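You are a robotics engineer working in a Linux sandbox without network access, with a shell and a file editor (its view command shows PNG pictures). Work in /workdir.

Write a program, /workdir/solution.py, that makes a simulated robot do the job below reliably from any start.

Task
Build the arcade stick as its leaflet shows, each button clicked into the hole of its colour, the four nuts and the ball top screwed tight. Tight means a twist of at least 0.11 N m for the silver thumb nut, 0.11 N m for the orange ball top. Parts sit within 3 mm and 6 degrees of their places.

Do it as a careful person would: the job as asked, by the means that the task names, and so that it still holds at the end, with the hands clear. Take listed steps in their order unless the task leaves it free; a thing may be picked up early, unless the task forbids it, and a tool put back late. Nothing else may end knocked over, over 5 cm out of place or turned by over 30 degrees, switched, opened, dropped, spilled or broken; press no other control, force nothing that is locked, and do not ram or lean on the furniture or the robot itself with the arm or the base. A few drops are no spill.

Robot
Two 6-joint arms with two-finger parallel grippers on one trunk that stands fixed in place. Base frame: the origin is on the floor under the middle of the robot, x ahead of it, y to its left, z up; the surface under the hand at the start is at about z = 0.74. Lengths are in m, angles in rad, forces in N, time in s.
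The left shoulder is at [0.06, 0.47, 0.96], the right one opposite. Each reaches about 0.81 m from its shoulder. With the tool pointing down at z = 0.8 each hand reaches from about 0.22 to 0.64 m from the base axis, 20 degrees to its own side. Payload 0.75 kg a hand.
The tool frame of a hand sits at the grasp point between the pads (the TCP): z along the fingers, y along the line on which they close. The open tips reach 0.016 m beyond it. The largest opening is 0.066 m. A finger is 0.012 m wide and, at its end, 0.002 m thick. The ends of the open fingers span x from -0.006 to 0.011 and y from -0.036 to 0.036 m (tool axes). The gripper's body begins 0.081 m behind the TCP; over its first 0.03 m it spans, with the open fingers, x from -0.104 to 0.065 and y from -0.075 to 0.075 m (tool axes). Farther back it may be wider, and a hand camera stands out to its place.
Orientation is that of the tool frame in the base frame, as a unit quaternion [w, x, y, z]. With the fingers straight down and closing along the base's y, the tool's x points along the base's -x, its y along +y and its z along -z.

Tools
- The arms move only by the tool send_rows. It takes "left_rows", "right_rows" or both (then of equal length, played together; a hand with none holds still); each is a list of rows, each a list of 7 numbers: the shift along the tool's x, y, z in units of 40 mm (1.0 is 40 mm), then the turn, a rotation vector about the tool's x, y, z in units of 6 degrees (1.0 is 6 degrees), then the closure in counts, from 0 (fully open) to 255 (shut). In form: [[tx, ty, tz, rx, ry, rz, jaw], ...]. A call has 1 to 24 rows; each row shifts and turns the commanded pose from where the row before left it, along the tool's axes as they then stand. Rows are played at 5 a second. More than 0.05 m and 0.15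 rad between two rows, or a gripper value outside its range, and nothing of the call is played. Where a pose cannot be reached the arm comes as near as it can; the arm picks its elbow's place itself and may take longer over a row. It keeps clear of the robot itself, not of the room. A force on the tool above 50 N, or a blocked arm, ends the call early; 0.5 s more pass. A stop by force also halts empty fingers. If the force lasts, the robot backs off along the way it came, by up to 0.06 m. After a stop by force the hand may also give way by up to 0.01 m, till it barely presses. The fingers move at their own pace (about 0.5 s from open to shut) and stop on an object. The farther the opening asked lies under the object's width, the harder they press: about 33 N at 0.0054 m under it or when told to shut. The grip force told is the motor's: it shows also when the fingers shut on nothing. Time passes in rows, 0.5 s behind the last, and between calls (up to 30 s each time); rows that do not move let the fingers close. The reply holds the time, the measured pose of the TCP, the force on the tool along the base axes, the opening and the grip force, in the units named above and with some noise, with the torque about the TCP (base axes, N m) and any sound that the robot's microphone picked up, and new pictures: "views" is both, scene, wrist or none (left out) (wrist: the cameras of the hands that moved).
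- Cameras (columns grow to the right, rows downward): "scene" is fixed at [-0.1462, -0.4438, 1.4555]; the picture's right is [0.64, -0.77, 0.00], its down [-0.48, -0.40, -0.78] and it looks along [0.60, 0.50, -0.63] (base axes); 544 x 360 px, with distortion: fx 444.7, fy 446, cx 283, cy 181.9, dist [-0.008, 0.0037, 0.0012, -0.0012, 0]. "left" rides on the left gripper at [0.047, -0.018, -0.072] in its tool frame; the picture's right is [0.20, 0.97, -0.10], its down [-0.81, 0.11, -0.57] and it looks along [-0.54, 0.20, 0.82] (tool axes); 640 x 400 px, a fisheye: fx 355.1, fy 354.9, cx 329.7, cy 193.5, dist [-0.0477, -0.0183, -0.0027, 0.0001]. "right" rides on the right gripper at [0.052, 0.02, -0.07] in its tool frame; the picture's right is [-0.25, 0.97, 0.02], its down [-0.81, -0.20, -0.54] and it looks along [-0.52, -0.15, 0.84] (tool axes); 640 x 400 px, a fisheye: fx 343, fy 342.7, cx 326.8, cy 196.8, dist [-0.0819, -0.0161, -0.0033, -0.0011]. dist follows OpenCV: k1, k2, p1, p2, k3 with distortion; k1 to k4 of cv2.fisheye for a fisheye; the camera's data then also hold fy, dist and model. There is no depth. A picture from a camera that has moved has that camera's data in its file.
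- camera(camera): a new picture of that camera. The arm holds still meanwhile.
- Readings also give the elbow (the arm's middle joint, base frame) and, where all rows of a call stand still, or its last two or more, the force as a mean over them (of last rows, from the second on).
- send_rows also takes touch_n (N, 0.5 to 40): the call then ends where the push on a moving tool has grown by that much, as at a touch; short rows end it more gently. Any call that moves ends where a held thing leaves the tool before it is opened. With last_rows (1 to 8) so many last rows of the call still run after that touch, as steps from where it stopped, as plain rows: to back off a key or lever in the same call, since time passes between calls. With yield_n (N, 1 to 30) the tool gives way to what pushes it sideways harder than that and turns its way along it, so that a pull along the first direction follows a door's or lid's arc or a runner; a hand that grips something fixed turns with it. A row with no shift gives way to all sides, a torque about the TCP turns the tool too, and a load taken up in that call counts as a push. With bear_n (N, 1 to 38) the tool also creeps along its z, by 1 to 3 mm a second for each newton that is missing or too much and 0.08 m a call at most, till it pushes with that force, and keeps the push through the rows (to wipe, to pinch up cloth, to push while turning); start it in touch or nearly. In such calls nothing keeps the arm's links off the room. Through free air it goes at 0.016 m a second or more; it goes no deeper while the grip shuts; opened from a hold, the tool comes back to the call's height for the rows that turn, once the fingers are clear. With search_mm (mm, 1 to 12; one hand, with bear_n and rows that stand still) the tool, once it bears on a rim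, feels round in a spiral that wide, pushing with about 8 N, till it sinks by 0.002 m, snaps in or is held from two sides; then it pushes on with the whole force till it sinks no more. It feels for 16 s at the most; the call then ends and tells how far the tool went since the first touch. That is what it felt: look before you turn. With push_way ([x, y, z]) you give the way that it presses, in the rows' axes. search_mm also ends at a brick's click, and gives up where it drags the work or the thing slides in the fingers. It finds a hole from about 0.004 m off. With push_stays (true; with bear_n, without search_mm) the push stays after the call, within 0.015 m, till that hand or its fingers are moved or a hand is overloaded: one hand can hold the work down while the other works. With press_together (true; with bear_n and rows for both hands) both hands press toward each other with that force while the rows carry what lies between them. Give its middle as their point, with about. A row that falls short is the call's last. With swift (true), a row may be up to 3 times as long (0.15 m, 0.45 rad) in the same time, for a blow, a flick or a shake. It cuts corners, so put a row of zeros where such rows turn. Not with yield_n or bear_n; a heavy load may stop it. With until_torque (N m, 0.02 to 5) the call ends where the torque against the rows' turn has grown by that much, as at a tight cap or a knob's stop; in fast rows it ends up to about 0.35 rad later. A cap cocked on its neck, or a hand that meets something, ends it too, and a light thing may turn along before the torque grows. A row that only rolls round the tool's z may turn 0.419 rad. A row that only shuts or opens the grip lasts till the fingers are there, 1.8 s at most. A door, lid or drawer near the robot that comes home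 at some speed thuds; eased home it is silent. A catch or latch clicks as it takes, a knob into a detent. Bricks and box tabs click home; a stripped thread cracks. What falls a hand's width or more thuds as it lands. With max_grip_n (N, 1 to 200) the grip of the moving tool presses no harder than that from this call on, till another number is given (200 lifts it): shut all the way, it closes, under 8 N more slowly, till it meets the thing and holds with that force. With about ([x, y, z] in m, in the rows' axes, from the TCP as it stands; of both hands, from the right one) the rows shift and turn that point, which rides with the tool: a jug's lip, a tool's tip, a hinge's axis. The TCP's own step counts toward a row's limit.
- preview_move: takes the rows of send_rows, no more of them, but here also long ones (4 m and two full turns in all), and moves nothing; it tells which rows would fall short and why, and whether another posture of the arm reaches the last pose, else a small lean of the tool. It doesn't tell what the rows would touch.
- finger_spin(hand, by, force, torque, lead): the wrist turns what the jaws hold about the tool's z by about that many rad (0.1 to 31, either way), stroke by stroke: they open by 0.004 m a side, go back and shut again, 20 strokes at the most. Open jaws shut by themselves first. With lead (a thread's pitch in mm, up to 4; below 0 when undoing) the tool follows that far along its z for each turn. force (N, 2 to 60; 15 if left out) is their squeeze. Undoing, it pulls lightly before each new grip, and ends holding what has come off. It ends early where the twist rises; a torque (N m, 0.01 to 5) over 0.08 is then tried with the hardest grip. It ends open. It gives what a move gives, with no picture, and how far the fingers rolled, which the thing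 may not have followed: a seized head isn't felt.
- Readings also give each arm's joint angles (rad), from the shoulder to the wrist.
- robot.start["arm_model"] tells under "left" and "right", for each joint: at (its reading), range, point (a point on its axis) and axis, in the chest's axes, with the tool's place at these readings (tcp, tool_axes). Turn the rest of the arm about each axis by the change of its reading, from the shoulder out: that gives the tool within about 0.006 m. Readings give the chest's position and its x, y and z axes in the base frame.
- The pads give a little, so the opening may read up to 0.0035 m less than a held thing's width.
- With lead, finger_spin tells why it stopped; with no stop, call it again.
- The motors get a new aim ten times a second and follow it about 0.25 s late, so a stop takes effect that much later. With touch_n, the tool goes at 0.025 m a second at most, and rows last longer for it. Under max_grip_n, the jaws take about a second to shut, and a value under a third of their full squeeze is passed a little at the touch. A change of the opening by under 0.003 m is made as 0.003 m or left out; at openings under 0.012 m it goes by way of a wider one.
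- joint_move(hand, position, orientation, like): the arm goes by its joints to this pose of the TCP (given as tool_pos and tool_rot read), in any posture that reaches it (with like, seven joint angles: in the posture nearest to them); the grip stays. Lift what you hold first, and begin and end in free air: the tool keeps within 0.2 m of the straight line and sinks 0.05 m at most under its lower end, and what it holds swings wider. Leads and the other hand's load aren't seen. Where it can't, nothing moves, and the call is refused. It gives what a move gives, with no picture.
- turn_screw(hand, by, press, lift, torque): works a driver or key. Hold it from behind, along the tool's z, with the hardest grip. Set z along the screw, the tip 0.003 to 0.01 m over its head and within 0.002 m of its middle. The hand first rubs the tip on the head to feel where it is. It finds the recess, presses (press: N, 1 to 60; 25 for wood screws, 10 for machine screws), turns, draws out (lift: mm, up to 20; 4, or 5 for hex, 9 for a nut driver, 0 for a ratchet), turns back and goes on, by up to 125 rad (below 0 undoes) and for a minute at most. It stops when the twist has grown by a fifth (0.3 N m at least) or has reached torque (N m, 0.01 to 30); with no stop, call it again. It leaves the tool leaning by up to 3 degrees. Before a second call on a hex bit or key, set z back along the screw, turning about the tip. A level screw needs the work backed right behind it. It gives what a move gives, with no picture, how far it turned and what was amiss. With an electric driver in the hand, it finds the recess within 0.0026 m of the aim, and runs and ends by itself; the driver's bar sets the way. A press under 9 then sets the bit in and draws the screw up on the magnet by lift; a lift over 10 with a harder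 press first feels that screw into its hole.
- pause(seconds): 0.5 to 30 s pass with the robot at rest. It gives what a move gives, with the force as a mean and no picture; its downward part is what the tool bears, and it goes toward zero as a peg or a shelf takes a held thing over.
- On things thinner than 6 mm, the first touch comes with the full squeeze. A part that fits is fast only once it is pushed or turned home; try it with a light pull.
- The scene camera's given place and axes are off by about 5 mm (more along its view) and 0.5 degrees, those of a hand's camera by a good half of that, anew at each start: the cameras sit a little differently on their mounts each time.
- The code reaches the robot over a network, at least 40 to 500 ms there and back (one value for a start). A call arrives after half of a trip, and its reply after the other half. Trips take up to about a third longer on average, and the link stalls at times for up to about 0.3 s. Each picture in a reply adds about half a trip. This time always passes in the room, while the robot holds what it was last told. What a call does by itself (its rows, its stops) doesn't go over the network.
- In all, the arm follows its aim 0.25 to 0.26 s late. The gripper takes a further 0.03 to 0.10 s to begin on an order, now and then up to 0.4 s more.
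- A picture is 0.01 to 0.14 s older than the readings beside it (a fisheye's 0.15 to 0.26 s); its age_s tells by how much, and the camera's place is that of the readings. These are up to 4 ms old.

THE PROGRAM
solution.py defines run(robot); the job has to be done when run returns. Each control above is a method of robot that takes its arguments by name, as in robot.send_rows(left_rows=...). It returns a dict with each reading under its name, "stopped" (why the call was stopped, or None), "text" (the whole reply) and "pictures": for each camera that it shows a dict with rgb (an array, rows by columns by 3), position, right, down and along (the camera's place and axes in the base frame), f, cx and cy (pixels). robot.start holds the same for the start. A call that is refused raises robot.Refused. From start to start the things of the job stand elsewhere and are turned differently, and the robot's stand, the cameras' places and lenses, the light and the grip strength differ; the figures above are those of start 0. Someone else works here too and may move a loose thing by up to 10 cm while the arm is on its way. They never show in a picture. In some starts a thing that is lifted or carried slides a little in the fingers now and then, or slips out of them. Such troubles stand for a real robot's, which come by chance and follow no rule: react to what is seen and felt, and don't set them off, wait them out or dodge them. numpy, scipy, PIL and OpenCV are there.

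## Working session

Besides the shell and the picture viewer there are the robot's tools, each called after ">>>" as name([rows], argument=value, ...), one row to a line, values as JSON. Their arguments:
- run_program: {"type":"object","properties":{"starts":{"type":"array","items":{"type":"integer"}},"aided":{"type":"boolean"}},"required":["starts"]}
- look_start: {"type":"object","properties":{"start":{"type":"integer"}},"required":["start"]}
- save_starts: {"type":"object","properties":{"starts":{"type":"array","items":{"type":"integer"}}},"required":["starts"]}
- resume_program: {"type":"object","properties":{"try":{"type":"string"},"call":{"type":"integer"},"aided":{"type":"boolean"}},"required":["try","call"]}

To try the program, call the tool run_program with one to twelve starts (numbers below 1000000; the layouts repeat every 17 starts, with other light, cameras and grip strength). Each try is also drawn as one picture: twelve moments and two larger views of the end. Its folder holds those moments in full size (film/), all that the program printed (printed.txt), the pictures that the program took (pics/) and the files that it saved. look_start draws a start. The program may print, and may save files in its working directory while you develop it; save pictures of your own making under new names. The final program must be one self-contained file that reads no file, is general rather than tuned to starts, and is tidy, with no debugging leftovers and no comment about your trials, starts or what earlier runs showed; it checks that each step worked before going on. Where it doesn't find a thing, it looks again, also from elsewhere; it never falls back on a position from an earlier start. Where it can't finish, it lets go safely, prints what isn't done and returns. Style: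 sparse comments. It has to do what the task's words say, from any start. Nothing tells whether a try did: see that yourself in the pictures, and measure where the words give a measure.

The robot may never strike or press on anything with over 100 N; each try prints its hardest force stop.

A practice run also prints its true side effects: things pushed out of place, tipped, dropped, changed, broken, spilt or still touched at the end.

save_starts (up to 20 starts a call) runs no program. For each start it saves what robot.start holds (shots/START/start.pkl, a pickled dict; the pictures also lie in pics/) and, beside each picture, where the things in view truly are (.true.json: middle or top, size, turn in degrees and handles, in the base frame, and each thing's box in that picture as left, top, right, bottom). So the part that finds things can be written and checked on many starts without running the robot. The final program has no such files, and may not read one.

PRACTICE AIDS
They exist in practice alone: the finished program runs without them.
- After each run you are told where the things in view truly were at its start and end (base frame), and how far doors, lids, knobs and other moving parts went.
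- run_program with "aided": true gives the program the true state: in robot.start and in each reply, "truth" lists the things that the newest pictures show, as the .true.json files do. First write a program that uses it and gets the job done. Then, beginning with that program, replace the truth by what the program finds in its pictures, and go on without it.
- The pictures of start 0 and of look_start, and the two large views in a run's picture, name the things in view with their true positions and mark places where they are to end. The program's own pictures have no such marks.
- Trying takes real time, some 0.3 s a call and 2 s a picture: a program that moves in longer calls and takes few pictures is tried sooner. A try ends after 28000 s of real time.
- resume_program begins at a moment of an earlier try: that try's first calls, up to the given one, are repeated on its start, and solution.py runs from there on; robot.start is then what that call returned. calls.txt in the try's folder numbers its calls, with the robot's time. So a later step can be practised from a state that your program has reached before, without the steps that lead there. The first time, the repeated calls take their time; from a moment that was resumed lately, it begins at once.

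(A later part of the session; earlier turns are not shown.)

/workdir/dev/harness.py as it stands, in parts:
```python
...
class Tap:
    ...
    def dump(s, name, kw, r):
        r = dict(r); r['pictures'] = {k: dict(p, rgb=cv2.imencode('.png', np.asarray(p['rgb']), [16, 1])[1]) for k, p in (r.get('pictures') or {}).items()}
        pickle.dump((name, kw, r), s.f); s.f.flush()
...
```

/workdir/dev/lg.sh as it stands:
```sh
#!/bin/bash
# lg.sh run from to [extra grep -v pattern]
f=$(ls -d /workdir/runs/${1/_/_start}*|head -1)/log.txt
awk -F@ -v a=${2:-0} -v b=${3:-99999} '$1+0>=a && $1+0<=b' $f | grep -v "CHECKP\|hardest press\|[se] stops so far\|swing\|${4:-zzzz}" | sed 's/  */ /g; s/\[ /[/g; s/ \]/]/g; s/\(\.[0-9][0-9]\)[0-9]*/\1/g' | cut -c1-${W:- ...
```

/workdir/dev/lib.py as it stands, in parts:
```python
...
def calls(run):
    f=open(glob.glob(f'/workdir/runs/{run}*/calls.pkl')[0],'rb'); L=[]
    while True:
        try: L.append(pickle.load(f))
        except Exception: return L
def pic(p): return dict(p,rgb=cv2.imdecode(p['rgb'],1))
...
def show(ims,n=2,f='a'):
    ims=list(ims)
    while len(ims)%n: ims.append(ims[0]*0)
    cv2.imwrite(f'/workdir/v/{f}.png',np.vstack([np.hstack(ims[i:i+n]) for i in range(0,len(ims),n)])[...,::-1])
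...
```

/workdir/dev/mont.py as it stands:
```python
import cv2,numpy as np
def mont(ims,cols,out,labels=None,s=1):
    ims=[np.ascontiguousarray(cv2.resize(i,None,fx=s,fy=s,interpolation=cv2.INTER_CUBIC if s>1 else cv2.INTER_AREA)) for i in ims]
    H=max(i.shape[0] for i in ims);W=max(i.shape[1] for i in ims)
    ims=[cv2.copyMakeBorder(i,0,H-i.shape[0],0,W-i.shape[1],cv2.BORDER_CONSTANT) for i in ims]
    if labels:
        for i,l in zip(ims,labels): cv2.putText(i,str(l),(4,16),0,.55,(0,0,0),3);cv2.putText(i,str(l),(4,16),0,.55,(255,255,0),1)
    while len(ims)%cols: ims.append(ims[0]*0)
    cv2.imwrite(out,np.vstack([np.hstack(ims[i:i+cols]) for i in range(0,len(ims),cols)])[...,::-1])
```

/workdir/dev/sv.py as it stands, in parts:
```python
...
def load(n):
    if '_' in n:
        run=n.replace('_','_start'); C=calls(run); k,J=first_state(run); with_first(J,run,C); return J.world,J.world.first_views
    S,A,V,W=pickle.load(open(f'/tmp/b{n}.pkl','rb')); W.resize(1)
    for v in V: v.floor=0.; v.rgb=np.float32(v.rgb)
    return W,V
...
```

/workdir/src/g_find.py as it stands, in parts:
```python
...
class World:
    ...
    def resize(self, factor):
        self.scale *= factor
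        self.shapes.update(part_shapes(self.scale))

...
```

```bash
cd /workdir && export OMP_NUM_THREADS=1 && cat > dev/sw3.py <<'E'
import pickle,sys,numpy as np
np.set_printoptions(precision=2,suppress=True,linewidth=170,sign=' ',floatmode='fixed')
S=pickle.load(open('/tmp/SW.pkl','rb'))
def J(r):
    fr=r['fr']; return np.c_[np.cross(fr[:,1],r['p']-fr[:,0]),fr[:,1]]
k,a,b=map(int,sys.argv[1:4])
s=S[k]; print(s['run'],s['side'],s['lean'],s['sweep']); prev=None
for r in s['rows'][a:b]:
    tau=J(r)@np.r_[r['F'],r['M']]
    rate=np.linalg.solve(J(r).T,np.r_[np.cross([0,0,1],-r['R']@[.003,0,.0115]),0,0,1])
    print(r['i'],f"{r['turned']:.1f} {r['a']:.2f} g{r['g']:.0f} w{r['w']*1e3:.1f} Mz {r['M'][2]:5.2f}",'tau',tau,'rate',rate,'off',np.array(r['off']).round(1).tolist())
E
python3 dev/sw3.py 54 40 50; python3 dev/sw3.py 54 126 140; python3 dev/sw3.py 60 0 16
```

```text
042_154 left 40.0 0.733
423 29.3 0.73 g9 w17.0 Mz  0.13 tau [-1.28 -0.10  2.31  0.09  2.48 -0.05] rate [-0.17 -0.58  1.16  0.20 -1.14 -0.76] off [-0.2, -0.1, 0.8]
426 30.1 0.73 g9 w17.0 Mz  0.06 tau [-1.94  0.08  2.10  0.01  2.20  0.03] rate [-0.17 -0.53  1.08  0.23 -1.10 -0.81] off [-0.4, -0.2, 0.2]
429 30.8 0.73 g10 w17.0 Mz  0.10 tau [-1.95 -0.10  2.35 -0.01  2.57 -0.02] rate [-0.17 -0.55  1.10  0.25 -1.10 -0.82] off [-0.3, 0.1, 0.5]
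432 31.5 0.52 g10 w17.0 Mz  0.03 tau [-1.14  0.08  2.69  0.11  2.14  0.00] rate [-0.21 -0.29  0.59  0.70 -0.84 -1.39] off [0.3, -0.6, 0.4]
435 32.0 0.40 g31 w17.7 Mz  0.20 tau [-2.00 -0.54  1.89 -0.13  1.55 -0.06] rate [-0.23 -0.20  0.39  1.12 -0.67 -1.84] off [0.6, -0.8, -0.2]
436 32.0 0.73 g31 w17.0 Mz  0.04 tau [-1.69 -0.56  2.28  0.04  2.72  0.03] rate [-0.17 -0.56  1.13  0.20 -1.12 -0.77] off [0.4, -0.8, -0.4]
439 32.8 0.40 g32 w16.7 Mz  0.25 tau [-1.60 -0.08  2.25 -0.09  1.63 -0.12] rate [-0.23 -0.18  0.37  1.17 -0.65 -1.91] off [0.4, -0.8, -0.7]
440 32.8 0.73 g31 w17.7 Mz  0.28 tau [-1.99  0.81  2.88 -0.02  2.52 -0.20] rate [-0.18 -0.51  1.02  0.26 -1.07 -0.86] off [0.1, -0.8, -0.3]
443 33.5 0.10 g31 w17.7 Mz  0.15 tau [-0.31 -0.80 -1.97 -0.04 -1.05 -0.06] rate [-0.25  0.00 -0.00  2.12  0.01 -2.88] off [-0.3, -0.1, 0.3]
444 33.5 0.50 g31 w16.7 Mz  0.26 tau [-1.78 -0.97  1.99 -0.14  1.86 -0.16] rate [-0.22 -0.27  0.54  0.77 -0.84 -1.47] off [-0.0, -0.5, -0.2]
042_154 left 40.0 0.733
575 53.3 0.73 g31 w16.7 Mz  0.23 tau [-1.78  0.44  2.75 -0.11  2.52 -0.23] rate [-0.18 -0.51  1.02  0.19 -1.10 -0.79] off [1.4, -0.3, -1.4]
578 54.0 0.40 g31 w17.7 Mz  0.06 tau [-1.45 -1.04  1.76  0.02  1.53  0.04] rate [-0.23 -0.19  0.38  1.12 -0.70 -1.86] off [0.7, -0.6, -0.8]
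579 54.0 0.73 g31 w16.7 Mz  0.24 tau [-2.41 -0.17  2.77 -0.16  2.88 -0.17] rate [-0.17 -0.51  1.03  0.18 -1.10 -0.78] off [-0.0, 0.3, -0.2]
582 54.8 0.40 g31 w17.7 Mz  0.12 tau [-1.52 -0.11  2.68  0.07  1.95 -0.00] rate [-0.23 -0.20  0.40  1.08 -0.70 -1.81] off [-0.0, -0.4, -0.1]
583 54.8 0.73 g31 w16.7 Mz  0.35 tau [-1.81  0.11  2.55  0.01  2.48 -0.20] rate [-0.17 -0.54  1.09  0.18 -1.12 -0.75] off [-0.2, 0.1, -0.1]
586 55.5 0.10 g31 w17.4 Mz  0.20 tau [-0.06  0.31 -3.15 -0.05 -2.03 -0.10] rate [-0.25 -0.01  0.01  2.14 -0.02 -2.90] off [0.2, 0.1, 0.0]
587 55.5 0.50 g31 w17.4 Mz  0.04 tau [-1.89  0.27  2.70  0.06  2.11  0.01] rate [-0.22 -0.27  0.54  0.74 -0.82 -1.45] off [0.6, -0.0, -0.4]
588 55.5 0.73 g31 w16.7 Mz  0.33 tau [-1.65  0.12  2.53 -0.04  2.38 -0.23] rate [-0.17 -0.51  1.02  0.20 -1.09 -0.79] off [0.8, -0.1, -0.7]
591 56.2 0.10 g31 w17.4 Mz  0.24 tau [-0.56 -2.55 -4.70 -0.11 -2.42 -0.11] rate [-0.25 -0.01  0.01  2.16 -0.02 -2.91] off [-0.5, -0.1, -0.1]
592 56.2 0.50 g32 w17.4 Mz  0.02 tau [-1.41 -1.10  1.89  0.08  1.85  0.07] rate [-0.22 -0.27  0.54  0.74 -0.83 -1.45] off [0.6, -0.3, -0.8]
593 56.2 0.73 g31 w16.7 Mz  0.29 tau [-2.04 -0.34  2.46 -0.24  2.67 -0.25] rate [-0.17 -0.53  1.08  0.20 -1.11 -0.77] off [0.2, -0.1, -0.4]
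596 57.0 0.10 g31 w17.4 Mz  0.16 tau [-0.57 -2.04 -3.72 -0.14 -2.01 -0.10] rate [-0.26 -0.01  0.01  2.28 -0.03 -3.05] off [-0.0, 0.1, 0.1]
597 57.0 0.50 g30 w17.4 Mz  0.08 tau [-1.36 -0.24  2.47  0.14  1.92  0.03] rate [-0.22 -0.26  0.52  0.76 -0.83 -1.47] off [1.8, -0.2, -1.6]
598 57.0 0.73 g31 w16.7 Mz  0.23 tau [-1.55 -0.39  2.31 -0.03  2.37 -0.18] rate [-0.18 -0.48  0.96  0.22 -1.07 -0.83] off [0.7, -0.2, -0.6]
042_154 left 32.0 1.257
1029 115.7 0.40 g31 w17.4 Mz  0.03 tau [-0.88  0.72 -2.96 -0.01 -2.52  0.02] rate [-0.20  0.12 -0.23  0.98  0.34 -1.76] off [-1.1, 0.2, 0.1]
1030 115.7 0.80 g31 w17.4 Mz  0.24 tau [-0.67  1.30  4.28 -0.06  2.94 -0.19] rate [-0.19 -0.11  0.22  0.95 -0.32 -1.73] off [0.0, -0.1, -0.7]
1031 115.7 1.20 g31 w17.4 Mz  0.08 tau [-1.84  2.29  4.21  0.14  3.26 -0.02] rate [-0.15 -0.40  0.80  0.39 -0.83 -1.08] off [0.2, -0.4, -1.8]
1036 116.9 0.40 g31 w17.4 Mz  0.04 tau [-0.87  0.38 -3.41  0.00 -2.86 -0.00] rate [-0.20  0.13 -0.25  0.95  0.35 -1.72] off [-1.8, 0.1, 0.6]
1037 116.9 0.80 g31 w17.4 Mz  0.23 tau [-1.05  3.11  4.07 -0.10  2.23 -0.16] rate [-0.20 -0.10  0.20  0.98 -0.30 -1.76] off [-0.1, -0.2, -0.6]
1038 116.9 1.20 g31 w17.4 Mz  0.06 tau [-2.31  1.37  3.52  0.02  2.99  0.03] rate [-0.16 -0.39  0.79  0.41 -0.82 -1.10] off [0.6, -0.3, -1.7]
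1043 118.1 0.40 g31 w17.4 Mz  0.04 tau [-0.65  0.58 -3.09  0.01 -2.68 -0.02] rate [-0.20  0.14 -0.27  0.93  0.38 -1.70] off [-2.5, -0.1, 1.0]
1044 118.1 0.80 g31 w17.4 Mz  0.25 tau [-1.22  3.03  3.90 -0.20  2.12 -0.21] rate [-0.20 -0.10  0.19  1.02 -0.29 -1.80] off [-0.9, -0.4, -0.1]
1045 118.1 1.20 g31 w17.4 Mz  0.05 tau [-2.22  0.76  3.45 -0.08  3.18 -0.00] rate [-0.16 -0.39  0.77  0.41 -0.81 -1.11] off [0.4, -0.6, -1.0]
1048 119.3 0.40 g31 w17.4 Mz  0.05 tau [-1.00  0.97 -2.77 -0.06 -2.54 -0.02] rate [-0.20  0.13 -0.25  0.97  0.36 -1.74] off [-1.3, -0.1, 0.5]
1049 119.3 0.80 g31 w17.4 Mz  0.25 tau [-1.03  1.50  3.50 -0.15  2.24 -0.18] rate [-0.20 -0.10  0.20  1.00 -0.30 -1.78] off [0.7, -0.0, -1.1]
1050 119.3 1.20 g30 w17.4 Mz  0.10 tau [-1.47  1.28  3.58  0.01  3.01 -0.08] rate [-0.16 -0.38  0.76  0.42 -0.80 -1.12] off [1.3, -0.3, -1.3]
1053 120.5 0.40 g31 w17.4 Mz  0.07 tau [-0.92  1.12 -1.08 -0.09 -1.18 -0.00] rate [-0.20  0.13 -0.25  0.97  0.37 -1.74] off [-1.4, 0.2, 0.7]
1054 120.5 0.80 g31 w17.4 Mz  0.22 tau [-1.40  0.34  2.62 -0.29  1.87 -0.18] rate [-0.20 -0.10  0.20  1.05 -0.30 -1.83] off [-0.1, 0.0, -0.5]
1055 120.5 1.20 g31 w17.4 Mz  0.11 tau [-2.48  1.19  3.41 -0.07  2.94 -0.01] rate [-0.16 -0.39  0.79  0.41 -0.82 -1.10] off [-0.4, -0.1, -0.8]
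1058 121.7 0.40 g31 w17.4 Mz  0.06 tau [-0.84  1.18 -2.59 -0.02 -2.36 -0.00] rate [-0.20  0.12 -0.24  0.99  0.35 -1.77] off [-1.0, -0.0, -0.0]
```

```bash
cd /workdir && export OMP_NUM_THREADS=1 && cat > dev/sw4.py <<'E'
import pickle,sys,numpy as np
np.set_printoptions(precision=3,suppress=True,linewidth=170,sign=' ',floatmode='fixed')
S=pickle.load(open('/tmp/SW.pkl','rb'))
def J(r):
    fr=r['fr']; return np.c_[np.cross(fr[:,1],r['p']-fr[:,0]),fr[:,1]]
D=[]
for k,s in enumerate(S):
    if not s['rows'] or s['rows'][0]['turned']>1 or s['kind']!='nut': continue
    end=min(s['rows'][-1]['turned']+s['rows'][-1]['a'],1e9)
    if k in(54,89,104): end=32
    for r in s['rows']:
        if r['turned']+r['a']>end-2: continue
        rate=np.linalg.solve(J(r).T,np.r_[np.cross([0,0,1],-r['R']@[.003*(s['lean']>0),0,.0115]),0,0,1])
        w=np.linalg.solve(r['fr'][3:,1].T,[0,0,1])
        D.append((k,s['lean'],r['g'],r['M'][2],*rate,*w,*(r['fr'][3:,1]@r['M']),*r['F'],r['q'][4]))
D=np.array(D); pickle.dump(D,open('/tmp/D.pkl','wb'))
for name,m in (('upright light',(D[:,1]==0)&(D[:,2]<20)),('upright firm',(D[:,1]==0)&(D[:,2]>20)),('lean light',(D[:,1]>20)&(D[:,2]<20)),('lean firm',(D[:,1]>20)&(D[:,2]>20))):
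    d=D[m]; print(name,len(d),'Mz',d[:,3].mean().round(3),d[:,3].std().round(3))
    sg=np.sign(d[:,7:10]); t=d[:,13:16]*sg
    print('   joint friction mean',t.mean(0),'sd',t.std(0))
    A=d[:,10:13]*sg
    if d[0,1]>0:
        c=np.linalg.lstsq(A,d[:,3],rcond=None)[0]; print('   fit',c,(d[:,3]-A@c).std())
        A=np.c_[np.ones(len(d)),A];c=np.linalg.lstsq(A,d[:,3],rcond=None)[0]; print('   fit',c,(d[:,3]-A@c).std())
    res=np.concatenate([d[d[:,0]==k,3]-d[d[:,0]==k,3].mean() for k in set(d[:,0]) if (d[:,0]==k).sum()>5]); r6=np.concatenate([d[d[:,0]==k,15]-d[d[:,0]==k,15].mean() for k in set(d[:,0]) if (d[:,0]==k).sum()>5])
    print('   within-stroke-set sd Mz',res.std().round(3),'t6',r6.std().round(3))
for k in sorted(set(D[D[:,1]>20,0])):
    d=D[D[:,0]==k]; l=d[:,2]<20
    print(int(k),S[int(k)]['run'],S[int(k)]['side'],d[0,1],'light',l.sum(),d[l,3].mean().round(2),d[l,15].mean().round(2),'firm',(~l).sum(),*( (d[~l,3].mean().round(2),d[~l,3].std().round(2),d[~l,15].mean().round(2),d[~l,15].std().round(2)) if (~l).any() else ()))
E
python3 dev/sw4.py; cd dev; python3 - <<'E'
from lib import *
C=calls('042_start158')
print(C[405][1], C[405][2].keys()); print(C[405][2]['text'])
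E
```

```text
upright light 279 Mz 0.099 0.031
   joint friction mean [-0.002  0.006  0.099] sd [ 0.070  0.124  0.031]
   within-stroke-set sd Mz 0.027 t6 0.026
upright firm 667 Mz 0.106 0.032
   joint friction mean [ 0.004  0.020  0.105] sd [ 0.112  0.172  0.032]
   within-stroke-set sd Mz 0.03 t6 0.029
lean light 505 Mz 0.102 0.036
   joint friction mean [ 0.023  0.108  0.040] sd [ 0.057  0.065  0.038]
   fit [-0.016  0.089  0.060] 0.03644335948372566
   fit [ 0.161  0.022  0.025 -0.078] 0.03534674543836722
   within-stroke-set sd Mz 0.034 t6 0.033
lean firm 299 Mz 0.095 0.047
   joint friction mean [ 0.070  0.157 -0.003] sd [ 0.088  0.135  0.064]
   fit [-0.057  0.131  0.063] 0.04325992610237731
   fit [ 0.112  0.019  0.092 -0.046] 0.042694366499698565
   within-stroke-set sd Mz 0.045 t6 0.054
0 039_123 right 32.0 light 19 0.11 -0.05 firm 0
9 039_126 right 32.0 light 19 0.08 -0.03 firm 17 0.08 0.05 0.03 0.06
14 039_149 right 24.0 light 17 0.11 -0.08 firm 14 0.09 0.01 -0.04 0.02
15 039_149 left 40.0 light 50 0.1 -0.04 firm 18 0.11 0.07 0.01 0.07
24 040_129 left 32.0 light 19 0.12 -0.04 firm 16 0.1 0.04 0.0 0.05
29 040_131 left 32.0 light 19 0.1 -0.05 firm 19 0.08 0.04 0.0 0.05
34 040_134 right 24.0 light 16 0.1 -0.08 firm 19 0.1 0.03 -0.04 0.03
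35 040_134 left 32.0 light 17 0.13 -0.06 firm 31 0.11 0.05 -0.02 0.06
39 040_139 left 40.0 light 22 0.09 -0.02 firm 13 0.07 0.05 0.02 0.06
43 040_142 right 32.0 light 17 0.08 -0.01 firm 0
44 040_142 left 24.0 light 15 0.09 -0.03 firm 0
48 042_153 right 40.0 light 20 0.11 -0.02 firm 0
53 042_154 right 24.0 light 15 0.09 -0.05 firm 3 0.09 0.02 -0.06 0.02
54 042_154 left 40.0 light 40 0.09 -0.04 firm 0
62 042_155 left 24.0 light 14 0.09 -0.03 firm 31 0.08 0.03 0.07 0.05
67 042_156 left 40.0 light 22 0.11 -0.02 firm 10 0.11 0.05 -0.02 0.09
72 042_158 left 40.0 light 21 0.1 -0.03 firm 18 0.09 0.05 0.01 0.04
89 042_162 right 40.0 light 26 0.11 -0.04 firm 0
90 042_162 left 32.0 light 18 0.1 -0.05 firm 26 0.09 0.07 0.01 0.07
99 042_166 right 24.0 light 15 0.11 -0.08 firm 24 0.1 0.03 -0.05 0.04
100 042_166 left 40.0 light 44 0.12 -0.05 firm 23 0.11 0.04 -0.01 0.04
104 042_167 right 32.0 light 16 0.1 -0.04 firm 0
110 042_169 left 40.0 light 24 0.1 -0.0 firm 17 0.11 0.04 0.06 0.06
{'left_rows': [[0.0, 0.0, 0.0, 0.0, 0.0, 0.0, 255]], 'max_grip_n': 200} dict_keys(['stopped', 'text', 'clock', 'left_tool_pos', 'left_tool_rot', 'left_force', 'left_mean force', 'left_moment', 'left_width', 'left_finger_force', 'left_joint angles', 'left_elbow', 'right_tool_pos', 'right_tool_rot', 'right_force', 'right_mean force', 'right_moment', 'right_width', 'right_finger_force', 'right_joint angles', 'right_elbow', "left joints allow a turn about the tool's z of", 'chest position', 'chest axes', 'pictures'])
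clock: 854.4
left_tool_pos: [0.4126, 0.0261, 0.8176]
left_tool_rot: [0.007, 0.841, -0.541, -0.017]
left_force: [7.4, -10.0, 0.8]
left_mean force: [6.09, -8.12, -0.73]
left_moment: [0.09, 0.01, -0.09]
left_width: 0.0173
left_finger_force: 33.3
left_joint angles: [0.89, 0.96, 0.0, 0.831, 0.026, 1.377, 2.883]
left_elbow: [0.2362, 0.2519, 1.0831]
right_tool_pos: [0.3413, -0.467, 0.9754]
right_tool_rot: [0.018, 0.012, 1.0, 0.009]
right_force: [3.0, 0.5, -0.9]
right_mean force: [2.75, 0.07, -0.64]
right_moment: [0.03, -0.01, 0.08]
right_width: 0.0658
right_finger_force: 0.0
right_joint angles: [-0.002, -0.234, 0.0, 2.112, 0.021, 1.229, 0.014]
right_elbow: [0.0479, -0.47, 1.2659]
left joints allow a turn about the tool's z of: [5.934, -0.175]
chest position: [-0.0, 0.0001, 0.96]
chest axes: [[1.0, 0.0, 0.0], [0.0, 1.0, 0.0], [0.0, 0.0, 1.0]]
```

```bash
cd /workdir && cat dev/tw.py; ls runs/042_start154 | head -30; cat runs/042_start154/printed.txt | tail -30 | cut -c1-600; tail -n1 runs/042_start154/log.txt | cut -c1-600
```

```text
import sys,re,glob,numpy as np
for a in sys.argv[1:]:
  for f in sorted(glob.glob('/workdir/runs/'+a.replace('_','_start')+'*/log.txt')):
    seq=[];kind=''
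    def fl():
        if seq:
            run=[m for t,e,g,m in seq if g<14]; d=np.median(run) if run else 0
            print(f[14:-8],kind,head,f'end {seq[-1][0]+seq[-1][1]:.1f} drag {d:.2f} n{len(seq)-len(run)} |',' '.join(f"{m-d:.2f}{'*'*(g<14)}"[1 if m>=d else 0:] for t,e,g,m in seq[-9:]))
        seq.clear()
    for l in open(f):
        w=l.split()
        if len(w)<2: continue
        if w[1]=='LEG': fl(); kind=w[2]
        if w[1]=='STROKES': fl(); head=f'{w[2][0]}{float(w[3]):.0f}/{float(w[4]):.1f}'
        if w[1]=='swing':
            m=re.search(r'\] ([\d.]+) ([-\d.]+) \[',l); seq.append((float(w[2]),float(w[3]),float(m[1]),float(m[2])))
    fl()
calls.pkl
calls.txt
film
film.png
log.txt
n001.jpg
n002.jpg
n003.jpg
n004.jpg
n005.jpg
n006.jpg
n007.jpg
n008.jpg
n009.jpg
n010.jpg
n011.jpg
n012.jpg
n013.jpg
n014.jpg
n015.jpg
n016.jpg
n017.jpg
n018.jpg
n019.jpg
n020.jpg
n021.jpg
n022.jpg
n023.jpg
n024.jpg
n025.jpg
Setback: the left arm: stopped in row 4 (left hand): the force on the tool passed its limit at 50 N (the readings are from after the stop); the commanded pose is now the measured one
The nut is tight at 0.15 N m.
Setback: the nut did not get tight
Setback: the nut did not get tight
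Setback: the left arm: stopped in row 3 (left hand): the held thing left the tool; the commanded pose is now the measured one
The nut is tight at 0.22 N m.
The nut is tight at 0.21 N m.
Setback: the nut did not get tight
The nut is tight at 0.20 N m.
The ball is tight at 0.21 N m.
1529@2884 END [] 5312
```

```bash
cd /workdir && export OMP_NUM_THREADS=1 && cat > dev/sw5.py <<'E'
import pickle,sys,numpy as np
S=pickle.load(open('/tmp/SW.pkl','rb'))
for k,a,b in ((54,44,90),(89,26,91),(104,18,81),(53,15,25)):
    s=S[k]; print(s['run'],s['side'],s['lean'],s['sweep']); t=None
    for r in s['rows'][a:b]:
        if r['turned']!=t: t=r['turned']; print(f"\n {t:5.1f}:",end='')
        print(f" {r['a']:.1f}={(r['M'][2]-.1)*100:3.0f}/{r['w']*1e3:.1f}",end='')
    print()
E
python3 dev/sw5.py
```

```text
042_154 left 40.0 0.733

  32.0: 0.4= 10/17.7 0.7= -6/17.0
  32.8: 0.4= 15/16.7 0.7= 18/17.7
  33.5: 0.1=  5/17.7 0.5= 16/16.7 0.7= 26/17.7
  34.2: 0.1=-16/17.7 0.5=  5/16.7 0.7= 18/17.4
  35.0: 0.1= -6/17.7 0.5=  5/16.7 0.7= 20/17.4
  35.7: 0.1= -2/17.7 0.5=  5/16.7 0.7= 16/17.4
  36.4: 0.4= -9/17.0 0.7= 14/17.4
  37.2: 0.4=-13/17.0 0.7= 17/17.4
  37.9: 0.4=-11/17.0 0.7=  6/17.4
  38.6: 0.4=-17/17.0 0.7= 23/17.4
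  39.4: 0.1=  7/17.7 0.5=  1/16.7 0.7= 23/17.4
  40.1: 0.1=  4/17.7 0.5= -3/16.7 0.7= 22/17.0
  40.8: 0.1=  7/17.7 0.5= -2/16.7 0.7= 14/17.0
  41.6: 0.4=-10/17.4 0.7= 24/17.0
  42.3: 0.1=  2/17.7 0.5= -7/16.7 0.7= 26/17.0
  43.0: 0.1=  8/17.7 0.5= -9/17.0 0.7= 20/17.0
  43.8: 0.1=  4/17.7 0.5=-10/16.7 0.7= 20/16.7
  44.5: 0.1=  9/17.7 0.5= -9/17.0
042_162 right 40.0 1.152

  29.9: 1.2=  5/16.9
  31.1: 0.9= -2/16.9
  32.0: 0.4= -1/16.6 0.8= -5/16.6 1.2=  3/16.6
  33.2: 0.4= -1/16.6 0.8=-11/16.6 1.2= -2/16.6
  34.3: 0.4= -4/16.6 0.8= -3/16.6 1.2=  4/16.6
  35.5: 0.4= -2/17.6 0.8= -5/17.6 1.2= -3/17.6
  36.7: 0.4= -4/16.6 0.8= -5/16.6 1.2= -2/16.6
  37.8: 0.4= -3/16.6 0.8= -3/16.6 1.2=  2/16.6
  39.0: 0.4=  1/16.6 0.8=-11/16.6 1.2= -2/16.6
  40.1: 0.4= -4/17.6 0.8= -1/17.6 1.2=  2/17.6
  41.3: 0.4=  1/16.6 0.8=-17/16.6 1.2=  1/16.6
  42.4: 0.4= -1/16.6 0.8= -7/16.6 1.2=  2/16.6
  43.6: 0.4= -5/17.3 0.8=  5/16.6 1.2= 26/16.6
  44.7: 0.1=  6/17.3 0.5= 15/16.6 0.9= 11/17.6 1.2=-19/16.9
  45.9: 0.4=  0/16.6 0.8= 21/17.3 0.9=  1/16.6 1.2= 16/15.5
  47.0: 0.4= -8/16.6 0.8= 14/17.3 1.2=  9/15.8
  48.2: 0.4= -1/16.6 0.8= 16/16.9 1.2=  5/15.5
  49.3: 0.4= -8/17.3 0.8= 15/17.3 1.2=  0/16.2
  50.5: 0.4= -4/16.9 0.8=  8/16.9 1.2= -1/15.8
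  51.6: 0.4=-12/16.9 0.8= 29/16.9 0.9= 13/17.3 1.2= -1/16.2
  52.8: 0.4= -4/17.3 0.8= 15/16.9 1.2= -6/16.6
  53.9: 0.4=  4/17.3 0.8= 22/16.9 0.9= 22/17.3
042_167 right 32.0 1.78

  32.0: 0.4= -1/16.5 0.8= -8/16.5 1.2= -4/16.5 1.6=  0/16.5 1.8= -4/16.5
  33.8: 0.4= -2/16.5 0.8= -9/16.5 1.2= -6/16.5 1.6=  0/16.5 1.8= -2/16.5
  35.6: 0.4=  0/16.5 0.8=-10/16.5 1.2=-15/16.5 1.6= -2/16.5 1.8= -9/16.5
  37.4: 0.4= -5/16.5 0.8= -6/16.5 1.2= -4/16.5 1.6= -1/16.5 1.8= -2/16.5
  39.2: 0.4= -1/16.5 0.8= -5/16.5 1.2= -5/16.5 1.6=  0/16.5 1.8=  0/16.5
  40.9: 0.4= -2/16.5 0.8= -5/16.5 1.2= -4/16.5 1.6=  1/16.5 1.8= -2/16.5
  42.7: 0.4= -1/16.5 0.8= -4/16.5 1.2= -5/16.5 1.6= -2/16.5 1.8=  1/16.5
  44.5: 0.4= -6/16.5 0.8= -6/16.5 1.2= -9/16.5 1.6= -3/16.5 1.8= -3/16.5
  46.3: 0.4= -6/16.5 0.8= -4/16.5 1.2= -3/16.5 1.6= -5/16.5 1.8=  3/16.5
  48.1: 0.4= -5/16.5 0.8= -3/16.5 1.2= -3/16.5 1.6=  1/16.5 1.8= -5/16.5
  49.8: 0.4= -2/16.5 0.8= -5/16.5 1.2=  0/16.5 1.6= 11/16.5 1.8= 26/16.5
  51.6: 0.1=  4/16.5 0.5= 20/16.8 0.6= 13/17.4 1.0=-20/17.1 1.4= 14/17.4 1.8= -1/17.1
  53.4: 0.4= 18/16.5 0.5= 22/16.8
042_154 right 24.0 2.199

  32.0: 0.4=  0/17.7 0.8=  1/17.7 1.2= -4/17.7 1.6=  0/17.7 2.0=  5/17.7 2.2= 11/17.7
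  34.2: 0.4= -2/16.7 0.8= 15/16.7 1.2= 19/17.7 1.3= 10/17.7
```

```bash
cd /workdir && W=150 dev/lg.sh 042_154 100 150; echo; grep -n -B12 -A8 "not on its thread" runs/042_start167/log.txt | grep -v CHECKP | sed 's/  */ /g; s/\[ /[/g; s/ \]/]/g' | cut -c1-130
```

```text
101@216 #14 work case 0.90/0.27 [0. -0.31 0.19] [-0. 0.1 0.1]
101@216 #15 inspect lever 0.86/1.00 [1.33 -1.03 -1.72] [-0.3 -0.6 0.1]
101@216 LEG panel left 32 True [567.61 236.31 757.23] [541.69 -12.47 786.74] 3.10
103@222 #16 refind panel 0.91/0.74 [-0.1 -0.07 0.39] [0. 0. 0.] 0.91
108@230 gripped panel 17.0 15.33 [-0.61 0.2 1.34]
109@232 rose [-4.18 2.84 12.79]
111@233 #17 hold panel 0.79/0.29 [-0.46 0.01 -0.22] [6.2 -6.5 -1.6] 0.15 0.79
113@238 #18 hold panel 0.75/0.29 [-0.03 0.02 -0.03] [-0.1 -0.2 -0.] 0.74 0.76
115@243 at [3.32 -0.91 25.44]
116@246 at [3.69 -2.75 22.43]
117@251 at [3.86 -0.06 28.14]
119@254 at [1.09 -1.81 19.36]
120@257 at [3.84 -1.22 19.44]
121@262 at [0.34 -0.81 18.97]
123@265 >> send_rows stopped in row 4 (left hand): the force on the tool passed its limit at 50 N (the readings are from after the stop); the commande
123@265 SETBACK the left arm: stopped in row 4 (left hand): the force on the tool passed its limit at 50 N (the readings are from after the stop); the

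283-432@1013 #33 refind nut 0.77/1.00 [-0.08 0.16 4.71] [-2.6 -5.2 28.9] 0.766
284-436@1021 gripped nut 17.4 18.098 [0.21 1.27 0.14]
285-437@1023 rose [0.27 0.59 20.46]
286-439@1024 #34 hold nut 0.48/0.72 [-1.79 0.45 -0.54] [0. 0. 0.1] 0.484 0.459
287-441@1030 #35 hold nut 0.58/0.70 [0.1 -0.1 0.64] [-11.2 -6.7 5.1] 0.482 0.578
288-441@1030 #36 work panel 0.94/0.57 [-0.27 -0.22 -0.16] [0. -0. 0.1]
289-444@1040 at [-29.87 42.01 -5.24]
290-445@1044 at [-29.99 41.9 -4.14]
291-445@1044 at [-29.99 41.9 -4.14]
292-446@1048 at [-27.32 39.11 4.92]
293-447@1054 at [-2.24 2.99 -10.99]
294-448@1056 STROKES left 0.0 5.655
295:455@1074 SETBACK the nut is not on its thread
296-502@1182 review panel 0.911 0.859 [0.42 -1.13 -0.23]
297-502@1182 fallen? nut [(np.float64(0.52), [398.0, 23.0, 785.0], 1)]
298-502@1182 looked around [('nut', [416.0, 212.0, 739.0], 1), ('nut', [398.0, 23.0, 785.0], 1)] 20
300-502@1182 LEG nut left 8 True [416.61 211.95 738.74] [402.38 7.73 789.34] 1.074
301-504@1203 #37 refind nut 0.80/1.00 [0.54 -0.39 -0.11] [-0.1 0. 3.8] 0.799
302-509@1212 gripped nut 16.5 18.098 [-0.08 0.35 -0.14]
303-510@1214 rose [-0.11 0.39 18.74]
```

```bash
cd /workdir && W=150 dev/lg.sh 042_158 64 130 'review'; echo; W=150 dev/lg.sh 042_169 60 200 review
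```

```text
66@147 #5 work case 0.73/0.60 [-0.76 1.31 0.47] [0. 0.2 0.1]
66@147 #6 inspect board 0.78/1.00 [-0.21 0.05 -0.18] [-0.6 -0.6 -0.1]
66@147 LEG lever left 40 True [624.08 29. 745.49] [515.89 187.56 750.96] 7.78
68@151 #7 refind lever 0.80/0.93 [0.42 0.37 0.24] [-0.2 -0.2 0.] 0.79
74@160 gripped lever 8.0 8.99 [-1.37 -0.9 0.59]
75@161 rose [-3.18 2.68 3.51]
75@161 SETBACK the lever did not come up
121@244 fallen? lever []
121@244 looked around [('lever', [620.0, 34.0, 746.0], 1)] 20
121@244 LEG lever left 40 True [619.16 33.8 746.31] [515.89 187.66 750.37] 8.73
123@278 #8 refind lever 0.81/0.88 [0.04 -0.11 -0.15] [-0.2 -0.1 -0.3] 0.80
129@288 gripped lever 51.5 51.97 [-3.22 -0.17 -1.]
130@289 rose [-3.15 3.28 4.6]

61@126 LEG board left 8 True [395.06 -17.97 742.62] [523.99 117.72 752.49] 1.39
66@143 #4 refind board 0.88/0.88 [-1.16 -0.81 -1.18] [0.5 -0.1 -0.5] 0.87
71@150 gripped board 28.6 29.60 [0.28 2.37 -3.29]
72@152 rose [-0.78 2.41 13.77]
74@153 #5 hold board 0.79/0.84 [-0.06 -0.72 2.09] [-0.1 0.1 0.] 0.78 0.82
76@156 #6 hold board 0.77/0.85 [-0.05 -0.02 0.11] [0. 0. -0.1] 0.77 0.78
76@156 #7 work case 0.77/0.22 [0.36 -0.38 -0.28] [0.1 -0.1 -0.]
78@160 at [-0.39 0.2 4.21]
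79@162 at [0.22 -0.24 -1.68]
80@167 at [1.25 -0.44 -1.68]
81@169 at [0.47 -0.06 -9.43]
81@169 at [0.47 -0.06 -9.43]
84@174 #8 work case 0.77/0.55 [0.1 0.24 0.2] [0. 0.1 0.]
84@174 #9 inspect board 0.79/1.00 [-0.38 0.43 -0.19] [-0.6 -0.8 -0.1]
84@174 LEG lever left 52 True [647.73 1.62 742.56] [521.8 224.17 747.61] 11.48
86@178 #10 refind lever 0.84/0.89 [0.37 -0.25 0.35] [0.1 -0.3 -0.] 0.84
92@188 gripped lever 7.9 8.88 [1.72 0.09 -0.15]
93@189 rose [-3.51 2.25 0.1]
93@189 SETBACK the lever did not come up
139@274 fallen? lever []
139@274 looked around [('lever', [644.0, 4.0, 743.0], 0)] 20
139@274 LEG lever left 52 True [643.92 4.35 742.79] [521.17 224.6 747.24] 12.51
141@309 #11 refind lever 0.75/0.92 [-0.65 -0.56 0.13] [0. -0.2 -0.5] 0.75
147@318 gripped lever 7.9 8.88 [0.44 -0.52 0.42]
148@320 rose [-2.9 2.32 2.3]
148@320 SETBACK the lever did not come up
193@402 fallen? lever []
193@402 looked around [('lever', [640.0, 8.0, 743.0], 1)] 20
193@402 LEG lever left 52 True [640.11 7.88 742.86] [521.43 224.43 747.39] 14.11
195@436 #12 refind lever 0.79/0.93 [0.75 0.05 -0.42] [0.1 -0.5 0.] 0.78
199@444 gripped lever 7.9 8.88 [-0.06 -0.47 0.95]
200@445 rose [-2.05 2.33 4.32]
```

```bash
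cd /workdir && export OMP_NUM_THREADS=1 && cat dev/cl.py; python3 dev/cl.py 042_start167 436 449 | cut -c1-220;  python3 dev/cl.py 042_start154 112 126 | cut -c1-220; W=150 dev/lg.sh 042_154 124 215
```

```text
import sys; sys.path.insert(0,'/workdir/dev')
from lib import *
run=sys.argv[1].replace('_','_start'); C=calls(run); off=int(sys.argv[4]) if len(sys.argv)>4 else 0
for i in range(int(sys.argv[2]),int(sys.argv[3])+1):
    n,kw,r=C[i-off]; s='left' if 'left_rows' in kw or kw.get('hand')=='left' else 'right'
    if n!='camera': print(i,n,s,len(kw.get(s+'_rows',[])),r['clock'],r[s+'_tool_pos'],r[s+'_force'],r[s+'_width'],r['text'].partition('heard')[2][:20].split('\n')[0])
    else: print(i,'camera')
176@367 review case 0.7 0.76 [-0.53 0.33 -0.06]
176@367 review panel 0.89 0.84 [0.35 0.24 -0.39]
176@367 looked around [('panel', [568.0, 236.0, 757.0], 0)] 20
176@367 LEG panel left 32 True [567.53 236.38 757.23] [541.12 -12.11 786.68] 3.10
178@381 #19 refind panel 0.92/0.69 [-0.16 0.16 0.18] [-0. 0. 0.] 0.91
182@388 gripped panel 17.0 15.33 [-0.88 -0.52 -0.56]
183@390 rose [-2.48 0.97 10.93]
185@391 #20 hold panel 0.79/0.31 [-0.04 0.31 -0.63] [2.1 -1.8 -1.9] 0.40 0.78
187@396 #21 hold panel 0.78/0.31 [0.01 0.01 -0.06] [-0. -0.1 0.] 0.77 0.77
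190@402 at [-1.53 1.94 0.35]
191@404 at [1.03 -0.51 -0.25]
192@409 at [-0.24 -0.08 -5.94]
193@411 at [1.03 -0.71 -12.33]
193@411 at [1.03 -0.71 -12.33]
196@415 #22 inspect panel 0.88/0.83 [0.47 -1.15 0.77] [0. 0. 0.1]
196@415 LEG nut right 16 True [419.48 -45.81 743.04] [579.67 -130.4 794.68] 1.25
199@425 #23 refind nut 0.45/1.00 [-1.15 -0.5 0.51] [-0.2 -0.1 -4.] 0.44
202@431 gripped nut 16.7 18.31 [0.04 0.39 0.43]
203@432 rose [0.61 0.96 16.44]
205@434 #24 hold nut 0.71/0.68 [-0.42 -0.23 -0.44] [-0. -0. -0.] 0.71 0.76
207@438 #25 hold nut 0.69/0.67 [0.2 0.1 -0.08] [-0. 0. 0.1] 0.69 0.71
207@438 #26 work panel 0.89/0.58 [-0.36 -0.68 -0.25] [0. -0. -0.1]
210@444 at [-0.18 0.05 0.06]
211@445 at [-0.18 0.27 -1.23]
212@450 at [-0.42 -0.18 -1.16]
213@452 at [0.53 0.98 -1.24]
214@457 at [-0.44 0.39 -6.04]
215@459 STROKES right 24.0 2.19Traceback (most recent call last):
  File "/workdir/dev/cl.py", line 3, in <module>
    run=sys.argv[1].replace('_','_start'); C=calls(run); off=int(sys.argv[4]) if len(sys.argv)>4 else 0
                                             ~~~~~^^^^^
  File "/workdir/dev/lib.py", line 29, in calls
    f=open(glob.glob(f'/workdir/runs/{run}*/calls.pkl')[0],'rb'); L=[]
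           ~~~~~~~~~~~~~~~~~~~~~~~~~~~~~~~~~~~~~~~~~~~~^^^
IndexError: list index out of range
Traceback (most recent call last):
  File "/workdir/dev/cl.py", line 3, in <module>
    run=sys.argv[1].replace('_','_start'); C=calls(run); off=int(sys.argv[4]) if len(sys.argv)>4 else 0
                                             ~~~~~^^^^^
  File "/workdir/dev/lib.py", line 29, in calls
    f=open(glob.glob(f'/workdir/runs/{run}*/calls.pkl')[0],'rb'); L=[]
           ~~~~~~~~~~~~~~~~~~~~~~~~~~~~~~~~~~~~~~~~~~~~^^^
IndexError: list index out of range
```

```bash
cd /workdir && export OMP_NUM_THREADS=1 && python3 dev/cl.py 042_167 436 449 | cut -c1-220;  python3 dev/cl.py 042_154 112 126 | cut -c1-220; grep -n "LEG\|refind\|SETBACK" runs/042_start167/log.txt | awk -F'[:@]' '$2>380 && $2<440' | cut -c1-170; cat dev/n.py; python3 dev/n.py 042_167 33 34 35 36
```

```text
436 send_rows left 1 1021.1 [0.3469, 0.3556, 0.7568] [-2.8, 1.7, 2.4] 0.0174 
437 send_rows left 3 1022.8 [0.3469, 0.355, 0.7774] [-0.2, 1.1, -5.0] 0.0174 
438 send_rows left 3 1024.5 [0.3469, 0.3552, 0.7949] [0.3, -0.1, -3.5] 0.0174 
439 camera
440 send_rows left 14 1029.5 [0.4085, 0.0159, 0.8518] [-3.1, 3.9, 0.9] 0.0174 
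441 camera
442 send_rows left 11 1033.9 [0.3776, 0.0451, 0.8212] [-8.7, 12.4, 0.4] 0.0174 
443 send_rows left 11 1037.1 [0.3764, 0.0463, 0.82] [-4.8, 8.5, 1.4] 0.0174 
444 send_rows left 7 1039.5 [0.3755, 0.0484, 0.8085] [7.3, -8.0, -2.7] 0.0174 
445 send_rows left 15 1043.7 [0.3754, 0.0483, 0.8096] [7.0, -10.8, -2.3] 0.0174 
446 send_rows left 15 1047.7 [0.3779, 0.0457, 0.8188] [-5.7, 7.7, 1.0] 0.0174 
447 send_rows left 24 1053.7 [0.4013, 0.0123, 0.8041] [-3.1, 3.2, 7.1] 0.0165 
448 send_rows left 6 1056.0 [0.3975, 0.0177, 0.8243] [-1.4, 1.9, -3.4] 0.0255 
449 send_rows left 24 1062.0 [0.4061, 0.0096, 0.8302] [10.4, -14.0, -2.1] 0.0325 
112 send_rows left 17 238.0 [0.5328, -0.012, 0.8532] [-9.5, 9.4, -1.5] 0.0161 
113 camera
114 send_rows left 7 240.9 [0.5348, -0.0117, 0.8192] [-1.7, 0.7, -3.1] 0.0158 
115 send_rows left 8 243.3 [0.5431, -0.0187, 0.839] [-25.7, 26.0, 5.2] 0.0155 
116 send_rows left 9 245.8 [0.5434, -0.0204, 0.836] [-23.0, 23.2, 6.2] 0.0158 
117 send_rows left 23 251.2 [0.5436, -0.0179, 0.8417] [-20.6, 20.9, 7.2] 0.0155 
118 send_rows left 4 252.7 [0.5426, -0.0175, 0.8376] [-21.8, 20.9, 4.0] 0.0155 
119 send_rows left 4 254.4 [0.541, -0.0196, 0.8329] [-8.9, 8.1, 5.3] 0.0155 
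120 send_rows left 8 256.8 [0.5437, -0.0189, 0.833] [-26.6, 24.9, 6.2] 0.0158 
121 send_rows left 23 262.1 [0.5405, -0.0185, 0.8325] [-10.3, 10.4, 6.9] 0.0158 
122 send_rows left 3 263.6 [0.5458, -0.022, 0.8578] [-14.0, 13.5, 8.0] 0.0158 
123 send_rows left 7 265.1 [0.5307, -0.0107, 0.8137] [-11.8, 12.6, 2.3] 0.0158 
124 send_rows left 4 266.9 [0.5245, -0.0067, 0.8387] [-2.6, 3.3, -5.5] 0.0158 
125 send_rows left 2 268.1 [0.52, -0.0023, 0.8486] [9.2, -9.9, -5.7] 0.0158 
126 joint_move left 0 269.1 [0.5196, -0.0019, 0.8474] [12.5, -12.1, -2.6] 0.0158 
281:430@1007 LEG nut left 0 True [347.64 352.83 731.89] [401.18  10.16 789.84] 0.827
283:432@1013    #33 refind nut 0.77/1.00 [-0.08  0.16  4.71] [-2.6 -5.2 28.9] 0.766
import sys,glob,cv2,numpy as np
ims=[]
for a in sys.argv[1:]:
    if '_' in a: d=glob.glob('/workdir/runs/'+a.replace('_','_start')+'*')[0]; continue
    ims.append(cv2.imread(f'{d}/n{int(a):03d}.jpg'))
n=1 if len(ims)==1 else 2 if len(ims)<=4 else 3; f={1:.8,2:.5,3:.4}[n]
ims=[cv2.resize(i,None,fx=f,fy=f,interpolation=3) for i in ims]
while len(ims)%n: ims.append(ims[0]*0)
cv2.imwrite('/workdir/v/a.png',np.vstack([np.hstack(ims[i:i+n]) for i in range(0,len(ims),n)]))
```

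View /workdir/v/a.png

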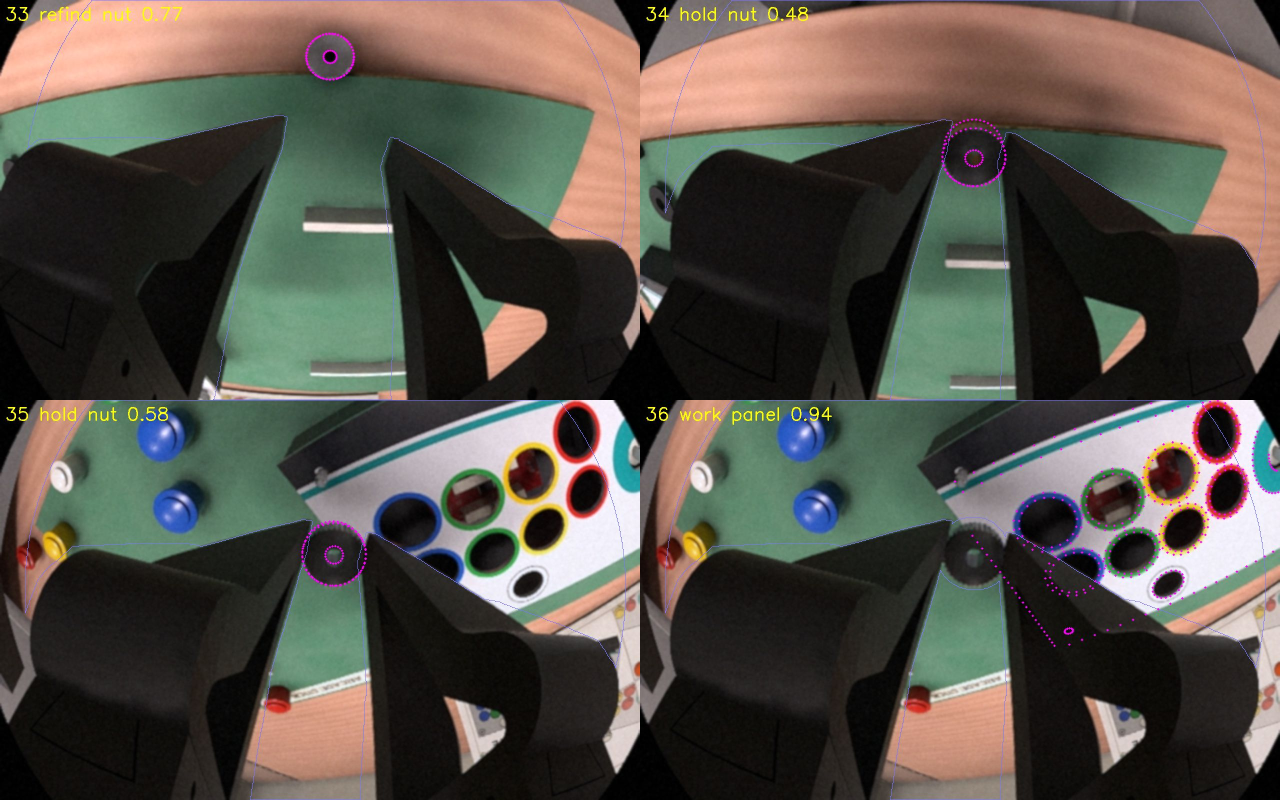

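```bash
cd /workdir && export OMP_NUM_THREADS=1 && cd dev && python3 - <<'E'
from lib import *
ims=[]
for run,idx in (('042_start167',(439,441,512,514)),('042_start154',(205,207,111,113))):
    C=calls(run)
    for i in idx:
        if C[i][0]!='camera': print(i,C[i][0]); continue
        s=C[i][1]['camera']; im=pic(C[i][2]['pictures'][s])['rgb']
        if i in(111,113): im=cv2.resize(im[:, 120:520],(360,360))
        else: im=cv2.resize((255*(im[100:220,270:390]/255.)**.6).astype(np.uint8),(360,360),interpolation=cv2.INTER_CUBIC)
        ims.append(im)
show(ims,4)
E
```

```text
(no output)
```

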